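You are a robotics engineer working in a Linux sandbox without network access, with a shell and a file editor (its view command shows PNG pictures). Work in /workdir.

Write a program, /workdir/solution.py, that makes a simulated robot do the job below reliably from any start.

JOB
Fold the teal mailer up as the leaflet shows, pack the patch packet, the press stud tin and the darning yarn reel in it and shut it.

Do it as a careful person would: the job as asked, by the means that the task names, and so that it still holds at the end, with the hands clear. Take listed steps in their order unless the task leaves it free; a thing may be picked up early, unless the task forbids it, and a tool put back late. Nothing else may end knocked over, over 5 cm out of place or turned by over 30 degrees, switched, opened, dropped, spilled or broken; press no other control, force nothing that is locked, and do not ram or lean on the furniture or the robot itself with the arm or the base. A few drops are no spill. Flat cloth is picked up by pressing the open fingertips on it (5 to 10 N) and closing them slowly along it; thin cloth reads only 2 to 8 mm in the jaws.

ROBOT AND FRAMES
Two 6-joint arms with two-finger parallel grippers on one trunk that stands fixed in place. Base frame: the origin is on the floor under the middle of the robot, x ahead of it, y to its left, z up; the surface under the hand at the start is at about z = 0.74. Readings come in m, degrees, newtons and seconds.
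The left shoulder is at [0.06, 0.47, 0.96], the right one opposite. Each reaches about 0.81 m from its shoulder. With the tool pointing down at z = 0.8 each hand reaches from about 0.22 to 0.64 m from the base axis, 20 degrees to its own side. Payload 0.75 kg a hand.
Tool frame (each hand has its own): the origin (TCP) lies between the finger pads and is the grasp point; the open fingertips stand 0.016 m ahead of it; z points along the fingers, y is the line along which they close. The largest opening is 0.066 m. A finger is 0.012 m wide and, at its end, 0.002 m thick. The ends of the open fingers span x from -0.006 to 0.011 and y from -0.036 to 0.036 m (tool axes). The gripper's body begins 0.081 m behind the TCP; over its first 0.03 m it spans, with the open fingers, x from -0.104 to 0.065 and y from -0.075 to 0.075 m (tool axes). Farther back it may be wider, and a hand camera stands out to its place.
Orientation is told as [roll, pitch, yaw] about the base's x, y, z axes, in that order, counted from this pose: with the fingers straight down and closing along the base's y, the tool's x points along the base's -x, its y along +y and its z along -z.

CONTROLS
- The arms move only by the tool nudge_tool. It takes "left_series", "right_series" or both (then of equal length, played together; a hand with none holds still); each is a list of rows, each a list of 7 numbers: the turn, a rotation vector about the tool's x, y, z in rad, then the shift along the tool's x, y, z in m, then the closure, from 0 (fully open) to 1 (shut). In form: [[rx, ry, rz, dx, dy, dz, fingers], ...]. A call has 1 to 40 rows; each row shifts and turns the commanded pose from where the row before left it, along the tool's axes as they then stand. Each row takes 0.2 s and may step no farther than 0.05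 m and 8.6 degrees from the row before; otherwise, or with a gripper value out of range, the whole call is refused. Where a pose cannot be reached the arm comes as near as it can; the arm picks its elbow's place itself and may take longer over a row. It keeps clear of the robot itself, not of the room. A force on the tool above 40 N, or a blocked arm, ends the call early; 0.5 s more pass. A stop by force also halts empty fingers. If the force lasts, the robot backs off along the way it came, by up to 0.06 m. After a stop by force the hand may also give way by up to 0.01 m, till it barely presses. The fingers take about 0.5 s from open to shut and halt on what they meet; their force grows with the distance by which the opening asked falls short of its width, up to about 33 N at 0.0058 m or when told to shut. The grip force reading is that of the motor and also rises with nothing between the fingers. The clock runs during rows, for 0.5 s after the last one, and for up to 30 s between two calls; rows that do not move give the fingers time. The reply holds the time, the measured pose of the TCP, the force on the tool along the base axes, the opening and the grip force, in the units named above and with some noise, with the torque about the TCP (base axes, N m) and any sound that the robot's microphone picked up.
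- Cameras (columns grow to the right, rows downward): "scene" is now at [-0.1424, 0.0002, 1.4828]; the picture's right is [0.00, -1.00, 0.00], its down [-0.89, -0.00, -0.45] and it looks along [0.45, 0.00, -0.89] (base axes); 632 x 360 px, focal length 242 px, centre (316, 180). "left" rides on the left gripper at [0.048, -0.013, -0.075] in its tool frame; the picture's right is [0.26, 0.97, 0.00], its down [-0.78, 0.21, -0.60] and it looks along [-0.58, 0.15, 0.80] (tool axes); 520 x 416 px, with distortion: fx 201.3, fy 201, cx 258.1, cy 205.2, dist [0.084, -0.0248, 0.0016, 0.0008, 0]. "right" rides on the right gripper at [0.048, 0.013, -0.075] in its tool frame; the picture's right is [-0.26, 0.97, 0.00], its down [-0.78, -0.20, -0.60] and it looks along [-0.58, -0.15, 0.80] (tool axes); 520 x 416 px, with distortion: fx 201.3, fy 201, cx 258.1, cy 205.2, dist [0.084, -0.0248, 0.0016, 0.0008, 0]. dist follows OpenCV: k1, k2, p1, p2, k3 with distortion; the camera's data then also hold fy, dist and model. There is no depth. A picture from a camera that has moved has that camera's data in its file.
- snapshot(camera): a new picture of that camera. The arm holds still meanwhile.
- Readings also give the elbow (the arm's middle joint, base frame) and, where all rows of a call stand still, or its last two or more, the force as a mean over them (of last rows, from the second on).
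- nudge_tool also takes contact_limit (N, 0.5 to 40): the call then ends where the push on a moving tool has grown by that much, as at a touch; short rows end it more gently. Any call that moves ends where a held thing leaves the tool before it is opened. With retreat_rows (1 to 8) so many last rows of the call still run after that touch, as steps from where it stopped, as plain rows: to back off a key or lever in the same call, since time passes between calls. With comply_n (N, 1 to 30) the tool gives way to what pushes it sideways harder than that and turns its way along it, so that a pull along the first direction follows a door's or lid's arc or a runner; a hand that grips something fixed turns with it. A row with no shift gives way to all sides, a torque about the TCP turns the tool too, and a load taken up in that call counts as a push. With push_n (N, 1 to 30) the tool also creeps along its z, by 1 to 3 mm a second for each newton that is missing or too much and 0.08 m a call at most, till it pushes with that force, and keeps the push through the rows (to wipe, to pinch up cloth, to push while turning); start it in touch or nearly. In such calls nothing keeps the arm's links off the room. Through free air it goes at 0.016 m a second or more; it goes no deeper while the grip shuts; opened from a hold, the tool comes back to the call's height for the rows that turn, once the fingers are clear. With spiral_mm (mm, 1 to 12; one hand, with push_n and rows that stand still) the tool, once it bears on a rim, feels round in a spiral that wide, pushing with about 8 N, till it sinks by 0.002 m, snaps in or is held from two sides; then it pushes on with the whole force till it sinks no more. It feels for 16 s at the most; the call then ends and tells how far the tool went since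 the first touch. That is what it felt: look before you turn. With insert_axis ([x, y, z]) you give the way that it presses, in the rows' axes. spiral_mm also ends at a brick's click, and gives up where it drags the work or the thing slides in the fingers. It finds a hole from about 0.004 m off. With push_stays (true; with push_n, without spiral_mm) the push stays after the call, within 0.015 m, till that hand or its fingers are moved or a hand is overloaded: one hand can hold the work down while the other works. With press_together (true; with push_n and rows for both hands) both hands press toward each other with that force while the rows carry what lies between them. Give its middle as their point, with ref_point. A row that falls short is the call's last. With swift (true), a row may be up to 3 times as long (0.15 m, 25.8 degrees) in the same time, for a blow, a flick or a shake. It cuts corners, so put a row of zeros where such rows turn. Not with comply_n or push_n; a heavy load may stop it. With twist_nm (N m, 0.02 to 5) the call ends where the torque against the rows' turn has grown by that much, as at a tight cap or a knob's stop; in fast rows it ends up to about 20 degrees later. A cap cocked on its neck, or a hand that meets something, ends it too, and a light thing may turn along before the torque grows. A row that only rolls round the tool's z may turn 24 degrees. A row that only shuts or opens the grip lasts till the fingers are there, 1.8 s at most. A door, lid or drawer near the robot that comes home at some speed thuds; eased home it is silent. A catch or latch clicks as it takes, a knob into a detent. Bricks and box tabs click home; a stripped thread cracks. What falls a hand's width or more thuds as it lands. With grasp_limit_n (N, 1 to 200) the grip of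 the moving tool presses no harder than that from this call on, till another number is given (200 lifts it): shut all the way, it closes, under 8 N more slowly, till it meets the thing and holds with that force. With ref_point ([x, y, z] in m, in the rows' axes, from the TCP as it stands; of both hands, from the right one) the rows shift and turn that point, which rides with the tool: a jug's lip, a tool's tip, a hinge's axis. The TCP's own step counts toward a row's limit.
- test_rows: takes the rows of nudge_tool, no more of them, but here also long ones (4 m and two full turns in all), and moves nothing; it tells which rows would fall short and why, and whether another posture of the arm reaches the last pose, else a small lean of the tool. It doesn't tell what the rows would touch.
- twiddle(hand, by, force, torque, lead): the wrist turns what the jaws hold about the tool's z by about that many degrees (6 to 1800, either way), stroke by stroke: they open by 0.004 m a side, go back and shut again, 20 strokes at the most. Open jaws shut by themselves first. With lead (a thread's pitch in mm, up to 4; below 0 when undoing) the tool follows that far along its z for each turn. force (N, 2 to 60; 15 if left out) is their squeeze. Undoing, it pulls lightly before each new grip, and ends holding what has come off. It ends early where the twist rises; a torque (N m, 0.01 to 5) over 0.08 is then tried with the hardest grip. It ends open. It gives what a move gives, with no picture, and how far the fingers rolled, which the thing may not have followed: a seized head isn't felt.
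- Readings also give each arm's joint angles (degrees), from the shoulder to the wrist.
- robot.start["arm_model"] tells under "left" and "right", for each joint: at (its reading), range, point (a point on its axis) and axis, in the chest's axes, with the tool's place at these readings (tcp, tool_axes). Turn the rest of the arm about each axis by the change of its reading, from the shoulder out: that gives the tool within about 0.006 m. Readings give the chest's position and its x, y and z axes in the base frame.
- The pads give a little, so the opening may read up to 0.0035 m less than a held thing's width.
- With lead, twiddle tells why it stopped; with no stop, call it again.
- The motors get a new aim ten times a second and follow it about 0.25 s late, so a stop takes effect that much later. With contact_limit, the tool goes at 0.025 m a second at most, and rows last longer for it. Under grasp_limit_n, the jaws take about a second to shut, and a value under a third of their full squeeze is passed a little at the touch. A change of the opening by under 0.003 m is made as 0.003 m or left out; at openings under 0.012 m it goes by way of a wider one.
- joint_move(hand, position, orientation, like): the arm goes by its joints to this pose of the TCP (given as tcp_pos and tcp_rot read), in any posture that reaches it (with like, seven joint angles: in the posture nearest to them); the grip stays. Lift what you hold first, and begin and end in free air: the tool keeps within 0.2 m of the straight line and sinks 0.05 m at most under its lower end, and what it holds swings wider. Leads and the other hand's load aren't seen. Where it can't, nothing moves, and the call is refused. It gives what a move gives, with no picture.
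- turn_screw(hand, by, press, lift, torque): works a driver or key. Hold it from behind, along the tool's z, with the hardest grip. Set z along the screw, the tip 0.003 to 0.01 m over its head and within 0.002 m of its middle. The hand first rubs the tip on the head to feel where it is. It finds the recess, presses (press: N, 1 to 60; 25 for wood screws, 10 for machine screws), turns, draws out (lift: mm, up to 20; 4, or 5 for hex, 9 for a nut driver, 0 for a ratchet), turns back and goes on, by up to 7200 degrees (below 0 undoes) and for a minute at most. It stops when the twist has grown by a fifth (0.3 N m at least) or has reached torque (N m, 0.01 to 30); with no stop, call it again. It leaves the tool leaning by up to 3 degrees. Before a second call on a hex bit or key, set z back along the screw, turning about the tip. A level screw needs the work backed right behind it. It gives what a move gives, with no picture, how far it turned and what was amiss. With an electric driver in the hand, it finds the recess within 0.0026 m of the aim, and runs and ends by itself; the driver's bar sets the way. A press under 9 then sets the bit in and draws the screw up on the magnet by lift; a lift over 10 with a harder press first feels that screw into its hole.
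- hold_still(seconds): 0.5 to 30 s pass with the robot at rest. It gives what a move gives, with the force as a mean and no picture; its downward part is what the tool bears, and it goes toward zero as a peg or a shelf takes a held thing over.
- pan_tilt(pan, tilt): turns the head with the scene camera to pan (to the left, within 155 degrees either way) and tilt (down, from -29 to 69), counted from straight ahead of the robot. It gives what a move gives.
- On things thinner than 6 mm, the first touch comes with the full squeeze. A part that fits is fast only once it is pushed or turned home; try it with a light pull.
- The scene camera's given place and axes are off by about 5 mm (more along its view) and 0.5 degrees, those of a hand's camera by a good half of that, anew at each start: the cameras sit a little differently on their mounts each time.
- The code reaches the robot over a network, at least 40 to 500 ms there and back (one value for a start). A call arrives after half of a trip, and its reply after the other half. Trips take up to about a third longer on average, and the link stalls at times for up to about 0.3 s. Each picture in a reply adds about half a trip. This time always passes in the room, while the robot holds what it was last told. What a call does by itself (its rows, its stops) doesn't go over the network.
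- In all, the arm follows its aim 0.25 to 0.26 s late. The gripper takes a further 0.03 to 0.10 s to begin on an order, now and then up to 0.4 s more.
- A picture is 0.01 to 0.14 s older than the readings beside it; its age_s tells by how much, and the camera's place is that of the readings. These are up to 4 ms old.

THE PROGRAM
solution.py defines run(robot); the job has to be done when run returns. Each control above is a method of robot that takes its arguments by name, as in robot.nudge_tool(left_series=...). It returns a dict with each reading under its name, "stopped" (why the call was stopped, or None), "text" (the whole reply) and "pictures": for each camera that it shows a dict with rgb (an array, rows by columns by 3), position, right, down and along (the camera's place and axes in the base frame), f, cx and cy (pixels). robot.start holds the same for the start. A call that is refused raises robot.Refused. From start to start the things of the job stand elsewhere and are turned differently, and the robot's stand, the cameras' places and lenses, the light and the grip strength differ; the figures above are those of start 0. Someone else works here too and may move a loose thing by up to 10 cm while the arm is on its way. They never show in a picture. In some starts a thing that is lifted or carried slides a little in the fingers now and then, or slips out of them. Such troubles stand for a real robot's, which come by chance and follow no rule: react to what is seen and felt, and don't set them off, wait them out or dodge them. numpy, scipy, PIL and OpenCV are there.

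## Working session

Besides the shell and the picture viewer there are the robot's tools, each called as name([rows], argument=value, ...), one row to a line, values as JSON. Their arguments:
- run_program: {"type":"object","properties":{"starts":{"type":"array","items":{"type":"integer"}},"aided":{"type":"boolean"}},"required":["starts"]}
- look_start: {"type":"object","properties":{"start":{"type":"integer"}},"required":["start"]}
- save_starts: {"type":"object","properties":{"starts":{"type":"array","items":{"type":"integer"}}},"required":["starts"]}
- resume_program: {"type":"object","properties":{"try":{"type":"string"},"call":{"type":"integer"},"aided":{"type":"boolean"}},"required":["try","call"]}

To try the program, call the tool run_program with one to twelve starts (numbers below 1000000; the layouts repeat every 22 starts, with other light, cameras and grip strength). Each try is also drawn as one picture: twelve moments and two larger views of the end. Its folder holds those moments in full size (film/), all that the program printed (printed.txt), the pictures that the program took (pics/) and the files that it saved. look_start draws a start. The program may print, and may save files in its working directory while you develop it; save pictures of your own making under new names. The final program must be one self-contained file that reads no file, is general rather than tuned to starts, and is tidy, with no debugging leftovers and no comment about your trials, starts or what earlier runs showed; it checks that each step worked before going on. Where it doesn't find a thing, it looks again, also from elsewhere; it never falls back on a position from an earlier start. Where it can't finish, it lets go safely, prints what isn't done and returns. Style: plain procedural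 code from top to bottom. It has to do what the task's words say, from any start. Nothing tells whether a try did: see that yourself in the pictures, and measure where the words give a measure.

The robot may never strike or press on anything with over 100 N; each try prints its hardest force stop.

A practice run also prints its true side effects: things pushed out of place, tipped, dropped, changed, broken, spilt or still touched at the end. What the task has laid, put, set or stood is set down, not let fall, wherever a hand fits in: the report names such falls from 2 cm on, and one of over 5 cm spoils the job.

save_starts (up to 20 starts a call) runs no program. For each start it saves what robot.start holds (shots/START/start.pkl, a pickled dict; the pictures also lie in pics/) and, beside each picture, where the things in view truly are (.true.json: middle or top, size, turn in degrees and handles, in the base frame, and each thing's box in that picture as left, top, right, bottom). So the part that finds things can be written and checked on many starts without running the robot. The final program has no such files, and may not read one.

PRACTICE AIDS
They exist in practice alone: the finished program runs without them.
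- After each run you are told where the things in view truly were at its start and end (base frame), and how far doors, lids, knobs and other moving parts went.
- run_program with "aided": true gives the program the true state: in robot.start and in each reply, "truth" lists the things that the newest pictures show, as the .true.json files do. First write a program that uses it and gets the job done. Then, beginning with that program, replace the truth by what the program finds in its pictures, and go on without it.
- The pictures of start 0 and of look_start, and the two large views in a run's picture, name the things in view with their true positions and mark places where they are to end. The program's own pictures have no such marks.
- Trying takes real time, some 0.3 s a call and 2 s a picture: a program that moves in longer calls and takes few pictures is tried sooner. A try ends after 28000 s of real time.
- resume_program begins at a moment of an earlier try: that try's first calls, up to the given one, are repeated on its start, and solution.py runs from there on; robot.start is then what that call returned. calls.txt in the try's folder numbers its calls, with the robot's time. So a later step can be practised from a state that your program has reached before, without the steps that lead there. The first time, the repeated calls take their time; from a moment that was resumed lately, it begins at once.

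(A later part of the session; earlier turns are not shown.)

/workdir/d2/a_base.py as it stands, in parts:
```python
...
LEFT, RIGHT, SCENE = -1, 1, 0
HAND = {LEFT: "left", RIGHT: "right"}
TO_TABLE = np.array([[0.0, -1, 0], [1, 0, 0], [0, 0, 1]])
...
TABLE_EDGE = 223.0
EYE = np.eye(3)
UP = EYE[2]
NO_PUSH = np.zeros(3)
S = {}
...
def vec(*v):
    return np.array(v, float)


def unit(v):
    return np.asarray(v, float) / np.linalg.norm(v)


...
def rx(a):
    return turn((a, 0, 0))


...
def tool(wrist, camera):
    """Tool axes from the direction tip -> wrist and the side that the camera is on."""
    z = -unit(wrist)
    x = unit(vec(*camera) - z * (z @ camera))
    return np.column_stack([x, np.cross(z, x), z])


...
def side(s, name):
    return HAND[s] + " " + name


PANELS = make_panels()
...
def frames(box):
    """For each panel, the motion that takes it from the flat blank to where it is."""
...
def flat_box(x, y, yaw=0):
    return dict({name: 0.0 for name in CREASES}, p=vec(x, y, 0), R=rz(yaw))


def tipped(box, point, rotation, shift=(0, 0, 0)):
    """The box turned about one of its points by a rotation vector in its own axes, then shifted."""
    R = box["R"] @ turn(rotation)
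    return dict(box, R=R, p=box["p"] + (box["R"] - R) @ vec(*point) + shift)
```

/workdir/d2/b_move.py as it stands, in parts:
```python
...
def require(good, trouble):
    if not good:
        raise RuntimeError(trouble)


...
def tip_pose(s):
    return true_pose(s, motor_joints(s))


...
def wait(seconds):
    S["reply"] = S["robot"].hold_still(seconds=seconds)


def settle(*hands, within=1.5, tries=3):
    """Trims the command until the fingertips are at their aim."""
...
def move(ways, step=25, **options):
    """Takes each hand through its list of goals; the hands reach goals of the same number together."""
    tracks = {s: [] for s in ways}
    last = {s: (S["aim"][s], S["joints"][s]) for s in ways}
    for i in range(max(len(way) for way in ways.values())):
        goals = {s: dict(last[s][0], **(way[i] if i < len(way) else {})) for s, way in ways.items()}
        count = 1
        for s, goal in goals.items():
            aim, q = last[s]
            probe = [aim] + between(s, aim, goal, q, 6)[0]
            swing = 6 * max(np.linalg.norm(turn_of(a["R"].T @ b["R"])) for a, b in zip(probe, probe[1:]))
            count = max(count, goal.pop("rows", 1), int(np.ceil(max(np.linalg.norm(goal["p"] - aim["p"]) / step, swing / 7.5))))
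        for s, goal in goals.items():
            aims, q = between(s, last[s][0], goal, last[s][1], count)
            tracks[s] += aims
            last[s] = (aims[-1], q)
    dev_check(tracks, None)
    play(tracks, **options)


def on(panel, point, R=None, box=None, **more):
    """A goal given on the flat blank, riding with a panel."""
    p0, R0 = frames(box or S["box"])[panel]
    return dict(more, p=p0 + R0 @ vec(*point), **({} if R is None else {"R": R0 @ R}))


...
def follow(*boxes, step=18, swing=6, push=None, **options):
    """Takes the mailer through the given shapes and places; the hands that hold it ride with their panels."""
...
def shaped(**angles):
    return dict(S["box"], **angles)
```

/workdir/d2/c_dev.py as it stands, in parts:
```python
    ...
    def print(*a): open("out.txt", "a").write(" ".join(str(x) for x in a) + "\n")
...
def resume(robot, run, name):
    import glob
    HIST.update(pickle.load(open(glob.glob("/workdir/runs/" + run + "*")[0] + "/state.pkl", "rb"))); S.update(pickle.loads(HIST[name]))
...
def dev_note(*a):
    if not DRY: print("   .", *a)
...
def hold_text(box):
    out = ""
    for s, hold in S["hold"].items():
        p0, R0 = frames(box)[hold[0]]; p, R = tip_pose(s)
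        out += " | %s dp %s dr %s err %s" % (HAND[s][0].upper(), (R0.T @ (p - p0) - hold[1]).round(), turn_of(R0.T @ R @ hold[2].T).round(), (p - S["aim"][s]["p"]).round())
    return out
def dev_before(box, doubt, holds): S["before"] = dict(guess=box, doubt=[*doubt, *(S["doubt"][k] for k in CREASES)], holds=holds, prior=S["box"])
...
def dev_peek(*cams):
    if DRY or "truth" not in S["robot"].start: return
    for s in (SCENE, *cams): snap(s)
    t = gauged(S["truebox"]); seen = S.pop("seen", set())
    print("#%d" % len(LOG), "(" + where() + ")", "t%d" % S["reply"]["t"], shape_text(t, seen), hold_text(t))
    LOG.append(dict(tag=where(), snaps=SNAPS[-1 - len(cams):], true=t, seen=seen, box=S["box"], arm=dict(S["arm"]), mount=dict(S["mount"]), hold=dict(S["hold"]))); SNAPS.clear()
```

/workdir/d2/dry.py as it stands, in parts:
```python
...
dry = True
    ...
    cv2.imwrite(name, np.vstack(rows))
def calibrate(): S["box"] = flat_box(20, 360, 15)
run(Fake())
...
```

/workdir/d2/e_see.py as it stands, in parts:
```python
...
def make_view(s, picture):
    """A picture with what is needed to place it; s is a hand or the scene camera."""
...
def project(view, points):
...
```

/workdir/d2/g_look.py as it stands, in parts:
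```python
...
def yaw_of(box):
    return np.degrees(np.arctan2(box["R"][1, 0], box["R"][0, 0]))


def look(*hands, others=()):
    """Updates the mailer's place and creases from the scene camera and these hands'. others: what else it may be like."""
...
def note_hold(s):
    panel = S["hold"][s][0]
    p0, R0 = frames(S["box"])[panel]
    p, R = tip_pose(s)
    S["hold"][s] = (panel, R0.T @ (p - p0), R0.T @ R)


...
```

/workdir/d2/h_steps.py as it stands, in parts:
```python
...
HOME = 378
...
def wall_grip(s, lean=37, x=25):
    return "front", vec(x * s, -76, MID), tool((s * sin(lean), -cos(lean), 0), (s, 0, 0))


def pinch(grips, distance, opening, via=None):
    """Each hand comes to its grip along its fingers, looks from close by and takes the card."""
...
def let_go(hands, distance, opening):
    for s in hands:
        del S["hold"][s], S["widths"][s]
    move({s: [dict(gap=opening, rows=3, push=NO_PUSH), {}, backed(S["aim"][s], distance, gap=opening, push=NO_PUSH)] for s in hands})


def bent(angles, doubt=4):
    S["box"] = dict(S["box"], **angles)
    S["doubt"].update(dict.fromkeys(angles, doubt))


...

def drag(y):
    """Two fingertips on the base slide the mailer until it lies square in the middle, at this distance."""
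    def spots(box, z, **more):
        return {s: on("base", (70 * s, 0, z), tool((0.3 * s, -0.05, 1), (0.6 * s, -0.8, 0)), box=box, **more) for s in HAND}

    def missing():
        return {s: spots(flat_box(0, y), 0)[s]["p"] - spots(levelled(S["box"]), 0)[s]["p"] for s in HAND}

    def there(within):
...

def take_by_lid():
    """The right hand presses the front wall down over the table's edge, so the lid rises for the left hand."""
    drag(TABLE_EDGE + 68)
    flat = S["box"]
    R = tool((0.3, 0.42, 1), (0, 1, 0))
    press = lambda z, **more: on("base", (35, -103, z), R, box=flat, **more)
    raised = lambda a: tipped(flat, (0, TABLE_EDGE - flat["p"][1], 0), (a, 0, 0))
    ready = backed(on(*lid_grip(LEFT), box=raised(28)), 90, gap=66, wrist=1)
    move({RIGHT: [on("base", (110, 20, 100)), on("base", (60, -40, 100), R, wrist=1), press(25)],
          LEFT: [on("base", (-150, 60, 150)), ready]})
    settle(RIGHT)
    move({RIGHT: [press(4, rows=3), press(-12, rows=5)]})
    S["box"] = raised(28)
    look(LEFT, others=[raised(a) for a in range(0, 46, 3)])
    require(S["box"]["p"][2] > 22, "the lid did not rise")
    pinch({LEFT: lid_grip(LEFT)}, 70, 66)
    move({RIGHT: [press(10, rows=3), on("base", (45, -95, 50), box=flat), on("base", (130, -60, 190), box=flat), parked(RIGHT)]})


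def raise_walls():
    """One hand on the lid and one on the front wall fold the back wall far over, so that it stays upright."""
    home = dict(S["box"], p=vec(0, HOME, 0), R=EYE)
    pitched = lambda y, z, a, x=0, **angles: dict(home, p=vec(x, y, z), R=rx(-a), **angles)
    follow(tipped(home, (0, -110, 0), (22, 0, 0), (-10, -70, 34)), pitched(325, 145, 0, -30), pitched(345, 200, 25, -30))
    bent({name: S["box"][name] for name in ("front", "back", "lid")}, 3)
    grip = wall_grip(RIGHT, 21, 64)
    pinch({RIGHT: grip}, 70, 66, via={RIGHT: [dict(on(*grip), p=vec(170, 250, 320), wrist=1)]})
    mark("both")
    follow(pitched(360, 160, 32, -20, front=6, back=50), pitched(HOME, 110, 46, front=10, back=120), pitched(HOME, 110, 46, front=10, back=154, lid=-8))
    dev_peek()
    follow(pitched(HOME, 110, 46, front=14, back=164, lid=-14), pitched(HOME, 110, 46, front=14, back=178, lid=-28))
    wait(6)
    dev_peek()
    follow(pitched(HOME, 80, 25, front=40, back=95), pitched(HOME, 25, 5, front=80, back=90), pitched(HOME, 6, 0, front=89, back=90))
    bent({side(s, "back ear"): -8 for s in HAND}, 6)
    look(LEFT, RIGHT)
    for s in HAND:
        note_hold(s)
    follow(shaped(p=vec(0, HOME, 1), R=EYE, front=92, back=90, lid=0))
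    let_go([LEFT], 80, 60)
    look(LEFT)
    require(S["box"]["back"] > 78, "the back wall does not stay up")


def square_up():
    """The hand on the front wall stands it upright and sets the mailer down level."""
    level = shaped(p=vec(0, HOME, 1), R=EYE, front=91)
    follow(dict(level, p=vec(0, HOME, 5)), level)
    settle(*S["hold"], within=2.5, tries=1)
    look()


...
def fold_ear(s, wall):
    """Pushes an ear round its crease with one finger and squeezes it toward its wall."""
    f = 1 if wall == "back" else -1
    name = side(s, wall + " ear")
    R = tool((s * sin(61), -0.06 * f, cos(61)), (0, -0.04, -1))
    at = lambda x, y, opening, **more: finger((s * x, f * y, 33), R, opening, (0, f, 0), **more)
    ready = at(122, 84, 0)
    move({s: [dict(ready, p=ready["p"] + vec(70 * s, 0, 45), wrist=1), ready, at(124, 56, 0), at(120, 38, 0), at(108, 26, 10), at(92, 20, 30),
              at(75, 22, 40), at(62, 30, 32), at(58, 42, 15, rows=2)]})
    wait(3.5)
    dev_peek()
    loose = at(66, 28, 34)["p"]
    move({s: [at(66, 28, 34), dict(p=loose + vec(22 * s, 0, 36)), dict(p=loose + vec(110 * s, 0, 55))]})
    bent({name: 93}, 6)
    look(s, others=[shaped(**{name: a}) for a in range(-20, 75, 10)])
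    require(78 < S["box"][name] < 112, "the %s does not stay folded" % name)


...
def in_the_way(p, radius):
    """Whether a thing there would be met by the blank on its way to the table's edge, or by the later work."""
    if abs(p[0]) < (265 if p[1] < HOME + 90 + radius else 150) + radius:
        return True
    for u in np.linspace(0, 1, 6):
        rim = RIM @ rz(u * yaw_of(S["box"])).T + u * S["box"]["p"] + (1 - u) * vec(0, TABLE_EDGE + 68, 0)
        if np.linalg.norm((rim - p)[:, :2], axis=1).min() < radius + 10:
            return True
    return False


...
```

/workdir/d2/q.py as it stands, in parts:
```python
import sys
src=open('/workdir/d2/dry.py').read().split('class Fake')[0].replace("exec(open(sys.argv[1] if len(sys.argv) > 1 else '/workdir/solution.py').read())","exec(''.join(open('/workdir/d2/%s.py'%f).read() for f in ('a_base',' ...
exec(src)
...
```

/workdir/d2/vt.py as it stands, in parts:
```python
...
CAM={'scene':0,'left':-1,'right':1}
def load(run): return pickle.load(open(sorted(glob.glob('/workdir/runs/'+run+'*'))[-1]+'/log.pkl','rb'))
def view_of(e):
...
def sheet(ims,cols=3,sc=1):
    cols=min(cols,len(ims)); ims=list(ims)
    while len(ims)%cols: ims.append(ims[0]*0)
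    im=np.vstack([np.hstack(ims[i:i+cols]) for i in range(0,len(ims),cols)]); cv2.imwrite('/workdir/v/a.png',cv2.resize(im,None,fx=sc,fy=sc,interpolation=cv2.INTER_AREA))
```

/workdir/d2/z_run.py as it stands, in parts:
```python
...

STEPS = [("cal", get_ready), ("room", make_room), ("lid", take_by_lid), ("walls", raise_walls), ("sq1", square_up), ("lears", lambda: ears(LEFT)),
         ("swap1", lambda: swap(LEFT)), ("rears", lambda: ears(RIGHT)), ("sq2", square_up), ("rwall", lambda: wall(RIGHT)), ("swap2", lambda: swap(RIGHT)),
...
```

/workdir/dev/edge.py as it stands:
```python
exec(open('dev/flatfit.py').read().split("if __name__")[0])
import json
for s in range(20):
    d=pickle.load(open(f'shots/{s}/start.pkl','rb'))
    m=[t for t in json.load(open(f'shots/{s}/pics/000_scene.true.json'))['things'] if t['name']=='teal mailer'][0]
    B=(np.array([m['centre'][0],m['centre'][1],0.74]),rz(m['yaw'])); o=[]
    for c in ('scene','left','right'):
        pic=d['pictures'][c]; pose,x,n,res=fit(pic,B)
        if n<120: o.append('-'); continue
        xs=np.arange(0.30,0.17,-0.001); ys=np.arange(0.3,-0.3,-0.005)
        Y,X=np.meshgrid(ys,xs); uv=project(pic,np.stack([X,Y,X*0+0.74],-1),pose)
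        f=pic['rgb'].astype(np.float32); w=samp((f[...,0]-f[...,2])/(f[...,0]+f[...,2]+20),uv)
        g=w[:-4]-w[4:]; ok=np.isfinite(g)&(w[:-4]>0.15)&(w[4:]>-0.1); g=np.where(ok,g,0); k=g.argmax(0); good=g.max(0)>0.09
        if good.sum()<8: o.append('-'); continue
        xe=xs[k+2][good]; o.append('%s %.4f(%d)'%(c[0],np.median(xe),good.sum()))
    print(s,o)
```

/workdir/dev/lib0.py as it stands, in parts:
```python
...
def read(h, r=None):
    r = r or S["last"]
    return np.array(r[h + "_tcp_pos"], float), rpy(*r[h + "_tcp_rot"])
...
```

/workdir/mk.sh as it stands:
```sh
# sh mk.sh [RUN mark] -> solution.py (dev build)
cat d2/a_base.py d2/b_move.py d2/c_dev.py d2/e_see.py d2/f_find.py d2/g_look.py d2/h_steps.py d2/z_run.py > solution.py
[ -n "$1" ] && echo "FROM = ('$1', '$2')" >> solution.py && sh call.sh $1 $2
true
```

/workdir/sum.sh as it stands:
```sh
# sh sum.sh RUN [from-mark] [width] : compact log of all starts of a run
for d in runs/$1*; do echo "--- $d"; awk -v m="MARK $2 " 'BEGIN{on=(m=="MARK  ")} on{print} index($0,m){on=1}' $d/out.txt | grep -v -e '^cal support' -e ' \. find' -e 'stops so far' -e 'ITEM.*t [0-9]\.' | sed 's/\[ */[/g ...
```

```bash
cd /workdir; sh sum.sh 038 room 230
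```

```text
--- runs/038_start13
 ITEM patch packet [-318.2 325.7 9 ] -24.0 0 t 107.1
#3 drag t107 p [81.3 390.4 -0.4] r [0 0 -25.7] ERR [0 0.1 0.4] [-0.1 0 0 ] n 348
#4 drag t114 p [14.1 312.8 0.6] r [0 0 -12.7] ERR [0.4 0.1 -0.6] [-0.1 0 0 ] n 248
#5 drag t119 p [12.6 312.3 0.6] r [0 0 -12.9] ERR [0.3 0.1 -0.6] [-0.2 0 0 ] n 237
#6 drag t124 p [3 290 0.2] r [-0.1 0.2 -9.1] ERR [-0.2 0.3 -0.2] [0 -0.2 0 ] n 173
#7 drag t127 p [0.1 283.3 0.4] r [-0.1 0 -8 ] ERR [0 0 -0.5] [-0.1 0 -0.1] n 170
#8 drag t130 p [0 282 0.4] r [-0.2 0 -7.8] ERR [0 0.2 -0.4] [0 -0.1 0 ] n 181
#9 drag t135 p [-0.5 281.1 0.6] r [-0.1 0 -7.7] ERR [0.1 0.2 -0.6] [0 0 0] n 208
#10 drag t140 p [0.3 281.6 0.5] r [-0.1 0 -7.7] ERR [0.2 0 -0.5] [-0.1 0 0 ] n 154
#11 drag t143 p [-0.9 281.7 0.5] r [-0.2 0 -7.7] ERR [0 0 -0.5] [0.1 -0.1 -0.1] n 173
#12 drag t147 p [-1.9 281.6 0.6] r [0 0 -7.9] ERR [0.3 0.1 -0.7] [-0.1 0 0 ] n 215
#13 drag t152 p [-1.6 282 0.5] r [0 0 -7.9] ERR [0.1 0.1 -0.6] [-0.1 0 0 ] n 160
#14 drag t155 p [-1.1 282.2 0.5] r [0 0 -7.9] ERR [-0.2 0 -0.5] [-0.1 0 -0.1] n 172
#15 drag t160 p [-1 282.3 0.6] r [-0.1 0 -8 ] ERR [0.1 0 -0.6] [0 0 0] n 215
#16 drag t165 p [-0.3 282.7 0.2] r [0.1 0.2 -8 ] ERR [0 0.3 -0.2] [-0.1 -0.2 0 ] n 149
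#17 drag t168 p [-0.5 282.3 0.5] r [0 0 -7.9] ERR [-0.3 0.1 -0.4] [-0.1 -0.1 0 ] n 170
TROUBLE lid the mailer does not come to lie square
#18 (run) t171 p [-1 281.8 0.6] r [0 0 -7.8] 
== MARK trouble t 171.6
--- runs/038_start4
 ITEM press stud tin [303.4 306.8 10 ] -53.0 0 t 116.9
#5 drag t116 p [36.8 352.1 -0.4] r [0 0 33.1] ERR [0.1 0 0.3] [-0.1 0 0 ] n 284
#6 drag t123 p [2.2 322.4 0.5] r [-0.1 0 24.2] ERR [-0.1 -0.2 -0.5] [0.1 0.1 0 ] n 284
#7 drag t127 p [0.7 322.2 0.5] r [-0.1 0 23.9] ERR [0.1 0.2 -0.7] [0 0 0.1] n 282
#8 drag t133 p [-3 315.6 0.5] r [-0.1 0 21 ] ERR [0 0 -0.6] [0.1 0 0 ] n 248
#9 drag t136 p [-3.7 315.5 0.6] r [0 0 20.9] ERR [0.1 -0.1 -0.6] [-0.1 0 0.1] n 276
#10 drag t142 p [-2.4 314.3 0.6] r [0 0 19.7] ERR [-0.2 -0.3 -0.6] [0 0 0] n 229
#11 drag t146 p [-3.7 314.6 0.6] r [0 0 19.5] ERR [0 0.1 -0.7] [-0.1 0 0 ] n 267
#12 drag t151 p [-1.4 313.4 0.6] r [0 0 18.1] ERR [-0.2 -0.3 -0.6] [0 0 0] n 230
#13 drag t155 p [-2.5 313.3 0.5] r [-0.1 0 17.9] ERR [-0.1 0.1 -0.5] [0 0 0] n 260
#14 drag t160 p [-2.1 312 0.5] r [-0.1 0 16.7] ERR [0.3 -0.2 -0.5] [0.1 0 0 ] n 216
#15 drag t163 p [-2.6 308.6 0.4] r [0 0.1 15.3] ERR [-0.2 0.1 -0.4] [0 -0.1 0 ] n 263
TROUBLE lid the mailer does not come to lie square
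#16 (run) t166 p [-3.5 308.4 0.6] r [0 0 15.2] 
== MARK trouble t 166.3
--- runs/038_start6
#1 drag t79 p [21.2 369.7 -0.4] r [0 0 -1.8] ERR [0.2 0.3 0.4] [0 0.1 0.1] n 330
#2 drag t85 p [5.3 318.8 0.4] r [-0.2 0 2.8] ERR [0 0.1 -0.4] [0.1 0 0 ] n 207
#3 drag t88 p [0.6 300.7 0.6] r [0 0 3.3] ERR [0.1 -0.3 -0.6] [0 0.1 0 ] n 222
#4 drag t92 p [-2.7 299.7 0.6] r [0 0 2.4] ERR [-0.1 0.1 -0.7] [-0.1 0.1 0.1] n 257
#5 drag t96 p [-2.2 296.7 0.6] r [0 0 1.9] ERR [-0.1 0.2 -0.6] [-0.1 0.1 0 ] n 188
#6 drag t98 p [-0.3 292.7 0.4] r [-0.2 0 2.1] ERR [-0.2 0.1 -0.3] [0.1 0 -0.2] n 183
#7 drag t100 p [0.1 292 0.2] r [-0.2 0.1 1.9] ERR [-0.1 -0.1 -0.2] [0.1 -0.1 -0.1] n 184
#8 drag t103 p [0.2 292.1 0.5] r [-0.1 0 1.9] ERR [0.1 -0.2 -0.5] [0 0 -0.1] n 181
#9 drag t105 p [0.7 291.7 0.4] r [-0.2 0 1.8] ERR [0 0.4 -0.4] [0 0 0] n 186
#10 drag t108 p [1 291.8 0.6] r [0 0 1.8] ERR [0.1 0.5 -0.6] [-0.1 0.1 -0.1] n 189
#11 drag t111 p [0 292.7 0.6] r [-0.1 0 1.5] ERR [-0.1 0.3 -0.6] [0 0.1 0 ] n 248
#12 take_by_lid t123 p [-0.8 283.5 35.5] r [30.1 -0.4 1.3] front=-3 ERR [0.5 0.2 -0.1] [-0.7 0.4 0.2] n 229
#13 pinch<take_by_lid t125 p [-0.8 283.2 35.9] r [30.4 -0.5 1.3] front=-3 ERR [-0.1 -0.2 0.9] [-0.4 -0.2 -0.2] n 228
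#14 pinch<take_by_lid t129 p [-0.6 283.2 35.9] r [30.2 -0.5 1.3] front=-3 ERR [-0.3 0 0.9] [-0.7 -0.3 -0.3] front+3 n 212
== MARK lid t 137.0
#15 pinch<raise_walls t144 p [-29.2 343.5 192.1] r [-22.8 1.2 0.2] ERR [0 0.2 0.4] [0.3 0.2 -0.1] n 222
#16 pinch<raise_walls t146 p [-29.2 343.3 192 ] r [-22.8 1.3 0.1] ERR [0.4 0.4 0 ] [0.2 0.3 0 ] n 219
#17 pinch<raise_walls t151 p [-29 343.4 192.8] r [-23.6 1.4 0.1] front=-2 ERR [-0.1 0.4 -0.1] [0 0.1 -0.1] n 201
== MARK both t 151.6
#18 (raise_walls) t157 p [-4.9 373.7 115 ] r [-56.3 -1 3.3] back=137 lid=20 Lbe=-2 | L dp [0 0 -1] dr [-1 -2 1] err [-6 12 1] | R dp [0 0 0] dr [1 2 -2] err [-2 7 10]
#19 (raise_walls) t165 p [-4.4 357.3 106 ] r [-66.4 -3.5 4.9] front=-4 back=143 lid=28 Lbe=-15 | L dp [0 0 0] dr [-1 -4 0] err [-7 9 -3] | R dp [0 0 0] dr [3 4 -3] err [-2 3 7]
#20 raise_walls t169 p [-5.3 383.4 11.9] r [-7.8 2.4 2 ] front=77 back=93 lid=6 Rfe=-2 Lbe=-2 Router=3 ERR [0.4 2 0.2] [2.1 -1.3 -1.1] front+4 lid-3 Rbe-7 n 262
#21 raise_walls t173 p [-2.1 386.9 8.7] r [-6.4 1.4 0.3] front=82 back=82 lid=6? Rfe=-2 Lbe=-2 Router=2 ERR [0.2 0.9 0.2] [0.2 -0.3 -0.2] back+5 Lbe-4 Rbe-7 n 305
== MARK walls t 173.4
#22 square_up<run t176 p [3.4 380.5 3.3] r [-1 1.2 -0.1] front=87 back=82 lid=6? Rfe=-2 Lbe=-2 Router=2 ERR [-0.3 0.9 -0.7] [-1 -0.2 -0.1] back+4 Lbe-5 Rbe-7 n 246
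== MARK sq1 t 176.1
#23 (fold_ear) t184 p [6.8 381 1.6] r [0.1 0.7 -2.5] front=89 back=85 lid=10 Rfe=-2 Lbe=156 | R dp [-2 1 1] dr [-3 -2 -1] err [3 0 -2]
#24 fold_ear t187 p [6 380 1.2] r [0.1 0.6 -1.6] front=89 back=81 lid=10? Rfe=-2 Lbe=90 ERR [-0.2 0.5 0.4] [-0.4 0.1 0 ] Lbe+4 Rbe-7 n 390
#25 (fold_ear) t196 p [8.4 382.9 0.2] r [0.2 0.1 -2.7] front=89 back=81 lid=10? Lfe=161 Rfe=-2 Lbe=90 | R dp [-2 1 1] dr [-3 -2 0] err [4 2 -2]
#26 fold_ear t198 p [7.6 382 0.3] r [0.1 0.1 -2.1] front=89 back=81 lid=10? Lfe=93 Rfe=-2 Lbe=90? ERR [0.3 0.4 0.5] [-1 0.1 0 ] n 388
== MARK lears t 198.7
#27 pinch<swap t201 p [7.5 381.8 0.2] r [0.1 0.1 -2 ] front=89 back=81 lid=10 Lfe=93 Rfe=-2 Lbe=90 ERR [0.5 0.6 0 ] [-0.6 -0.1 -0.2] n 291
#28 pinch<swap t206 p [7.3 381.7 0.1] r [0.2 0 -1.9] front=90 back=81 lid=10 Lfe=93 Rfe=-2 Lbe=89 ERR [-0.3 0.5 -0.2] [-0.5 0.1 0 ] n 215
#29 square_up<swap t213 p [1.6 378.7 0.3] r [0 0 -0.5] front=90 back=80 lid=11 Lfe=93 Lbe=89? ERR [0.1 0.9 0 ] [-1 0.3 0.1] n 242
== MARK swap1 t 213.6
#30 (fold_ear) t223 p [-2.7 379.8 0.5] r [-0.5 0 2.3] front=89 back=82 lid=10 Lfe=93 Lbe=89? Rbe=160 | L dp [0 0 1] dr [-2 2 0] err [0 1 0]
#31 fold_ear t225 p [-1.6 379.4 0.6] r [-0.3 0 1.3] front=89 back=80 lid=10 Lfe=93 Lbe=89 Rbe=92 ERR [0.2 0.6 0.5] [-0.7 0 -0.1] n 339
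 >> stopped in row 19 (right hand): the force on the tool passed its limit at 40 N (the readings are from after the stop); the commanded pose is now the measured one
TROUBLE rears a move was cut short
#32 (run) t230 p [-14 390.1 0.3] r [0 0 1.7] front=91 back=80 lid=10? Lfe=93 Rfe=43 Lbe=89 Rbe=92 | L dp [0 0 2] dr [-1 0 1] err [-13 13 -1]
== MARK trouble t 230.3
```

```bash
cd /workdir && cat > lv.py <<'E'
# python3 lv.py RUN idx... [c=cols] [s=scale] [o: overlay estimate] [t: overlay truth] -> v/a.png ; idx may be f3 for a film frame
import sys
exec(open('/workdir/d2/vt.py').read())
a=sys.argv[1:]; L=load(a[0]); cols=3; sc=1.0; ov=None; ims=[]
for x in a[1:]:
    if x.startswith('c='): cols=int(x[2:])
    elif x.startswith('s='): sc=float(x[2:])
    elif x in 'ot': ov={'o':'box','t':'true'}[x]
for x in a[1:]:
    if x[0]=='f': ims.append(cv2.resize(cv2.imread(sorted(glob.glob(rundir(a[0])+'/film/*'))[int(x[1:])]),(520,416)))
    if not x[0].isdigit(): continue
    i,_,j=x.partition('.'); e=L[int(i)]
    for k,v in enumerate(views_of(a[0],e,L)):
        if j and str(k) not in j: continue
        ims.append(plain(v,e['box'],e.get(ov) if ov else None,"%s %s"%(i,e['tag'])))
sheet(ims,cols,sc)
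E
python3 - <<'E'
p='/workdir/d2/vt.py'; s=open(p).read()
s=s.replace("def load(run): return pickle.load(open(sorted(glob.glob('/workdir/runs/'+run+'*'))[-1]+'/log.pkl','rb'))",'''import json
def rundir(run): return sorted(glob.glob('/workdir/runs/'+run+'*'))[-1]
def load(run): return pickle.load(open(rundir(run)+'/log.pkl','rb'))
def views_of(run,e,L):
    files=sorted((f for f in glob.glob(rundir(run)+'/pics/*.json') if not f.endswith('true.json')),key=lambda f:int(f.split('/')[-1].split('_')[0]))[-L[-1]['count']:]
    S["arm"],S["mount"]=dict(e['arm']),dict(e['mount']); out=[]
    for sn in e['snaps']:
        f=files[sn['n']]; P=json.load(open(f)); P['rgb']=cv2.imread(f[:-4]+'png')[:,:,::-1]; S["reply"]=sn['reply']; out.append(make_view(sn['s'],P))
    return out
def plain(view,box,model=None,label=''):
    k=4 if view['s']==0 else 2; im=(255*(np.ascontiguousarray(view['rgb'][:,:,::-1])/255.)**0.8).astype(np.uint8); im=cv2.resize(im,None,fx=k,fy=k,interpolation=cv2.INTER_CUBIC)
    if model:
        for n,(p0,R0) in frames(model).items():
            Q=np.c_[PANELS[n][3],np.full(len(PANELS[n][3]),1.4)]@R0.T+p0
            if ((Q-view['c'])@view['R'][:,2]>5).all(): cv2.polylines(im,[((project(view,Q)+.5)*k).astype(np.int32)],True,(0,0,255))
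    if view['s']==0:
        c=project(view,box['p']+[0,30,40])*k; im=cv2.getRectSubPix(im,(650,520),(float(c[0]),float(c[1])))
    else: im=im[::-1,::-1]
    im=cv2.resize(np.ascontiguousarray(im),(520,416),interpolation=cv2.INTER_AREA); cv2.putText(im,label,(4,16),0,0.5,(0,255,255),1); return im''')
open(p,'w').write(s)
E
python3 lv.py 038_start6 31 32 f11 c=2; ls runs/038_start6/film; python3 - <<'E'
import cv2
im=cv2.imread('/workdir/runs/038_start6/film.png'); a=cv2.imread('/workdir/v/a.png'); print(im.shape,a.shape)
a[416:,520:]=cv2.resize(im[-400:,700:1220],(520,416)); cv2.imwrite('/workdir/v/a.png',a)
E
```

```text
00_0s.png
01_38s.png
02_68s.png
03_80s.png
04_92s.png
05_108s.png
06_125s.png
07_152s.png
08_174s.png
09_202s.png
10_223s.png
11_231s.png
(1000, 1280, 3) (832, 1040, 3)
```

View /workdir/v/a.png

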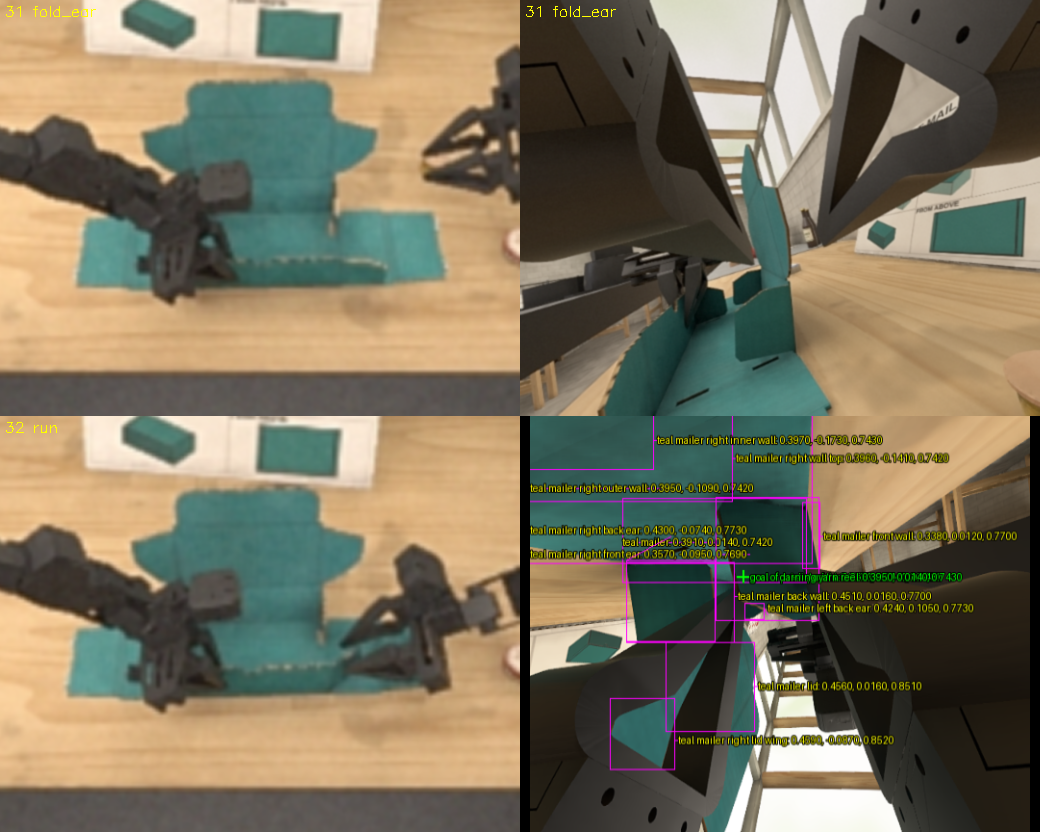

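```bash
cd /workdir
python3 - <<'E'
p='/workdir/d2/h_steps.py'; s=open(p).read()
old=s[s.index('def drag(y):'):s.index('def take_by_lid')]
new='''EAR_NOTCH, WING_NOTCH = ((155, 71), (145.5, 61)), ((126, 120), (103.5, 115.5))


def slide_to(y):
    """Two fingertips in the blank's notches push it until it lies square in the middle, at this distance."""
    def at(s, point, z, box, **more):
        return on("base", (s * point[0], point[1], z), tool((0.2 * s, -0.2, 1), (s, 1, 0)), box=box, **more)

    place = lambda: vec(*S["box"]["p"][:2], yaw_of(S["box"]))
    missing = lambda: vec(0, y, 0) - place()
    for _ in range(6):
        look()
        if (abs(missing()) < (12, 3.5, 2.2)).all():
            return
        onward = {s: (at(s, (145, 0), 0, flat_box(0, y))["p"] - at(s, (145, 0), 0, S["box"])["p"]) @ S["box"]["R"][:, 1] for s in HAND}
        landing, seat = ({s: (WING_NOTCH if onward[s] > 0 else EAR_NOTCH)[i] for s in HAND} for i in (0, 1))
        move({s: [at(s, landing[s], 45, S["box"], gap=0, wrist=1)] for s in HAND})
        expected = missing()
        look(LEFT, RIGHT)
        if abs(missing() - expected).max() > 6:
            continue
        ahead = place()
        box = flat_box(*ahead)
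        move({s: [at(s, landing[s], 8, box)] for s in HAND})
        settle(LEFT, RIGHT, within=3, tries=1)
        move({s: [at(s, landing[s], 0, box, rows=2), at(s, landing[s], 0, box, rows=2, push=-2.5 * UP), at(s, seat[s], 0, box, rows=3)] for s in HAND})
        for gain in (0.95, 0.8, 0.8, 0.8, 0.8):
            way = [flat_box(*(ahead + u * gain * missing())) for u in np.linspace(0.2, 1, 5)]
            ahead = ahead + gain * missing()
            move({s: [*(at(s, seat[s], 0, box) for box in way), {}] for s in HAND}, step=8)
            S["box"] = way[-1]
            S["box"] = tipped(S["box"], (0, 80, 0), (0, 0, 0), np.mean([tip_pose(s)[0] - S["aim"][s]["p"] for s in HAND], 0) * (1, 1, 0))
            look(LEFT, RIGHT)
            dev_note("tips", [(S["box"]["R"].T @ (tip_pose(s)[0] - S["box"]["p"])).round(1) for s in HAND], [(tip_pose(s)[0] - S["aim"][s]["p"]).round() for s in HAND])
            if (abs(missing()) < (8, 2, 1.3)).all() or abs(ahead - place()).max() > 30:
                break
        clear = {s: tip_pose(s)[0] + 4 * unit(at(s, landing[s], 0, S["box"])["p"] - at(s, seat[s], 0, S["box"])["p"]) for s in HAND}
        move({s: [dict(p=clear[s], rows=2), dict(p=clear[s] + 6 * UP, rows=2, push=NO_PUSH), dict(p=clear[s] + (60 * s, 0, 110))] for s in HAND})
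    require(False, "the mailer does not come to lie square")


'''
new=new.replace('''            S["box"] = way[-1]
            S["box"] = tipped(S["box"], (0, 80, 0), (0, 0, 0), np.mean([tip_pose(s)[0] - S["aim"][s]["p"] for s in HAND], 0) * (1, 1, 0))
''','''            lag = np.mean([S["aim"][s]["p"] - tip_pose(s)[0] for s in HAND], 0)
            S["box"] = flat_box(*(ahead - lag * (1, 1, 0)))
''')
s=s.replace(old,new).replace('drag(TABLE_EDGE + 68)','slide_to(TABLE_EDGE + 68)').replace('< radius + 10:','< radius + 22:')
old=s[s.index('def raise_walls():'):s.index('def square_up')]
new='''def pitched(y, z, a, x=0, **angles):
    return shaped(p=vec(x, y, z), R=rx(-a), **angles)


def take_by_front():
    """The left hand lifts the blank by its lid and holds the front wall out for the right hand."""
    follow(tipped(pitched(HOME, 0, 0), (0, -110, 0), (22, 0, 0), (-10, -70, 34)), pitched(325, 145, 0, -30), pitched(345, 200, 25, -30))
    bent({name: S["box"][name] for name in ("front", "back", "lid")}, 3)
    grip = wall_grip(RIGHT, 21, 64)
    pinch({RIGHT: grip}, 70, 66, via={RIGHT: [dict(on(*grip), p=vec(170, 250, 320), wrist=1)]})


def raise_walls():
    """The hands on the lid and on the front wall fold the back wall far over, so that it stays upright."""
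    follow(pitched(360, 160, 32, -20, front=6, back=50, lid=0), pitched(HOME, 110, 46, front=12, back=120))
    settle(LEFT, RIGHT, within=3, tries=1)
    follow(pitched(HOME, 110, 46, front=12, back=149))
    dev_peek()
    for _ in range(3):
        settle(LEFT, RIGHT, within=2, tries=2)
        dev_peek()
    wait(4)
    dev_peek()
    follow(pitched(HOME, 80, 25, front=40, back=95), pitched(HOME, 25, 5, front=80, back=90), pitched(HOME, 6, 0, front=89, back=90))
    settle(LEFT, RIGHT, within=3, tries=2)
    bent({side(s, "back ear"): -5 for s in HAND}, 5)
    look(LEFT, RIGHT)
    for s in HAND:
        note_hold(s)
    follow(shaped(p=vec(0, HOME, 1), R=EYE, front=92, back=90, lid=0))
    let_go([LEFT], 80, 60)
    look(LEFT)
    require(S["box"]["back"] > 78, "the back wall does not stay up")


'''
s=s.replace(old,new)
s=s.replace('''    ready = at(122, 84, 0)
    move({s: [dict(ready, p=ready["p"] + vec(70 * s, 0, 45), wrist=1), ready, at(124, 56, 0), at(120, 38, 0), at(108, 26, 10), at(92, 20, 30),
              at(75, 22, 40), at(62, 30, 32), at(58, 42, 15, rows=2)]})
''','''    ready = at(122, 80, 40)
    move({s: [dict(ready, p=ready["p"] + vec(70 * s, 0, 45), wrist=1), ready]})
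    move({s: [at(124, 56, 40), at(120, 38, 40), at(108, 26, 40), at(92, 20, 44), at(75, 22, 42), at(62, 30, 32), at(58, 42, 15)]}, step=12)
''')
open(p,'w').write(s)
p='/workdir/d2/b_move.py'; s=open(p).read()
s=s.replace('''            count = max(count, goal.pop("rows", 1), int(np.ceil(max(np.linalg.norm(goal["p"] - aim["p"]) / step, swing / 7.5))))''','''            travel = max(np.linalg.norm(goal["p"] - aim["p"]), 2 * abs(goal["gap"] - aim["gap"]))
            count = max(count, goal.pop("rows", 1), int(np.ceil(max(travel / step, swing / 7.5))))''')
open(p,'w').write(s)
p='/workdir/d2/z_run.py'; s=open(p).read()
s=s.replace('("lid", take_by_lid), ','("lid", take_by_lid), ("both", take_by_front), ')
open(p,'w').write(s)
p='/workdir/d2/c_dev.py'; s=open(p).read()
s=s.replace('''err %s" % (HAND[s][0].upper(),''','''err %s F %s" % (HAND[s][0].upper(),''').replace('''(p - S["aim"][s]["p"]).round())
    return out''','''(p - S["aim"][s]["p"]).round(), (TO_TABLE @ S["reply"][HAND[s] + "_ft_force"]).round())
    return out''')
open(p,'w').write(s)
p='/workdir/d2/dry.py'; s=open(p).read()
s=s.replace('def calibrate(): S["box"] = flat_box(20, 360, 15)','import os\ndef calibrate(): S["box"] = flat_box(*eval(os.environ.get("B", "20,360,15")))')
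open(p,'w').write(s)
E
sh mk.sh; for b in 88,388,-26 11,389,38 2,319,-32; do B=$b OMP_NUM_THREADS=1 python3 d2/dry.py | sed -n '/== room/,/== lid/p' | grep slide; done;  OMP_NUM_THREADS=1 python3 d2/dry.py | sed -n '/== both/,/== lears/p'; OMP_NUM_THREADS=1 python3 d2/fake.py | grep -v find
```

```text
  f159-175 slide_to:978 Ljoint=3(q1=63@16) Lreach=13
  f176-177 slide_to:985 Ljoint=0(q1=66@1) Lreach=14
  f178-184 slide_to:987 Lfing=-2(Louter@6) Ljoint=-1(q1=67@1) Lreach=14 Rfing=-2(Router@6)
  f185-210 slide_to:991 Lfing=-3(Linner@11) Ljoint=5(q1=62@0) Rfing=-3(Router@11)
  f211-216 slide_to:991 Lfing=-3(Ltop@4) Rfing=-3(Router@1)
  f217-225 slide_to:999 Lfing=-1(Louter@0) Rfing=-1(Router@0)
  f106-107 slide_to:985 Rjoint=7(q1=60@1)
  f108-114 slide_to:987 Lfing=-2(Lbe@6) Rfing=-2(Router@6) Rjoint=6(q1=61@1)
  f115-140 slide_to:991 Lfing=-3(Lbe@12) Rfing=-3(Rfe@18)
  f141-146 slide_to:991 Lfing=-2(Lbe@4) Rfing=-3(Router@3)
  f147-155 slide_to:999 Lfing=-2(Lbe@0) Rfing=-1(Router@0)
  f107-113 slide_to:987 Lfing=-2(Louter@6) Rfing=-1(Rbe@6)
  f114-129 slide_to:991 Lfing=-3(Louter@10) Rfing=-3(Rwing@2)
  f130-135 slide_to:991 Lfing=-2(Louter@2) Rfing=-1(Rbe@4)
  f136-144 slide_to:999 Lfing=-1(Louter@0) Rfing=-2(Rbe@0)
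== both 52
  f190-207 raise_walls:1036 Lfing=0(Lwing@14) Ljoint=4(q1=63@0) Rfing=0(Rfe@11)
  f208-212 raise_walls:1038 Lbody=9(cam/Linner@4) Lfing=0(Lwing@1) Rfing=0(Rfe@0)
  f213-225 raise_walls:1045 Lbody=15(cam/Linner@0) Lfing=0(Lwing@7) Rfing=0(Rfe@3)
  f226-226 raise_walls:1051 Lfing=0(Lwing@0) Rfing=0(Rfe@0)
== walls 65
  f237-238 square_up:1060 Rfing=0(Rfe@0)
== sq1 66
  f239-246 fold_ear:1089 Ltable=20
  f247-262 fold_ear:1090 Lbody=3(rail/Lwing@15) Lfing=-7(Lbe@15) Ltable=19
  f263-270 fold_ear:1094 Lbody=5(rail/Lwing@0) Lfing=-5(Lbe@0) Ltable=20
  f271-280 fold_ear:1089 Ltable=21 Ljoint=5(q5=-165@9)
  f281-296 fold_ear:1090 Lbody=12(cam/Linner@15) Lfing=-3(Lfe@2) Ltable=21 Ljoint=6(q5=-163@0)
  f297-304 fold_ear:1094 Lbody=12(cam/Linner@0) Lfing=1(Lfe@0) Ltable=21
== lears 84
139 out.txt
   . patch packet gap 42.7 yaw 159.0
   . press stud tin gap 46.7 yaw -75.0
   . patch packet gap 42.7 yaw 161.0
   . press stud tin gap 46.7 yaw -75.0
   . darning yarn reel gap 32.7 yaw -15.0
#81 press_lid t421 p [  1.5 325.    0.7] r [ 0.7 -1.4  6.3] front=78 back=91 lid=90 tuck=90 Lwing=90 Rwing=90 ERR [-0.8  0.3 -0.6] [-0.7  1.3  0.8]  n 162
== MARK shut t 421.8000000000008
```

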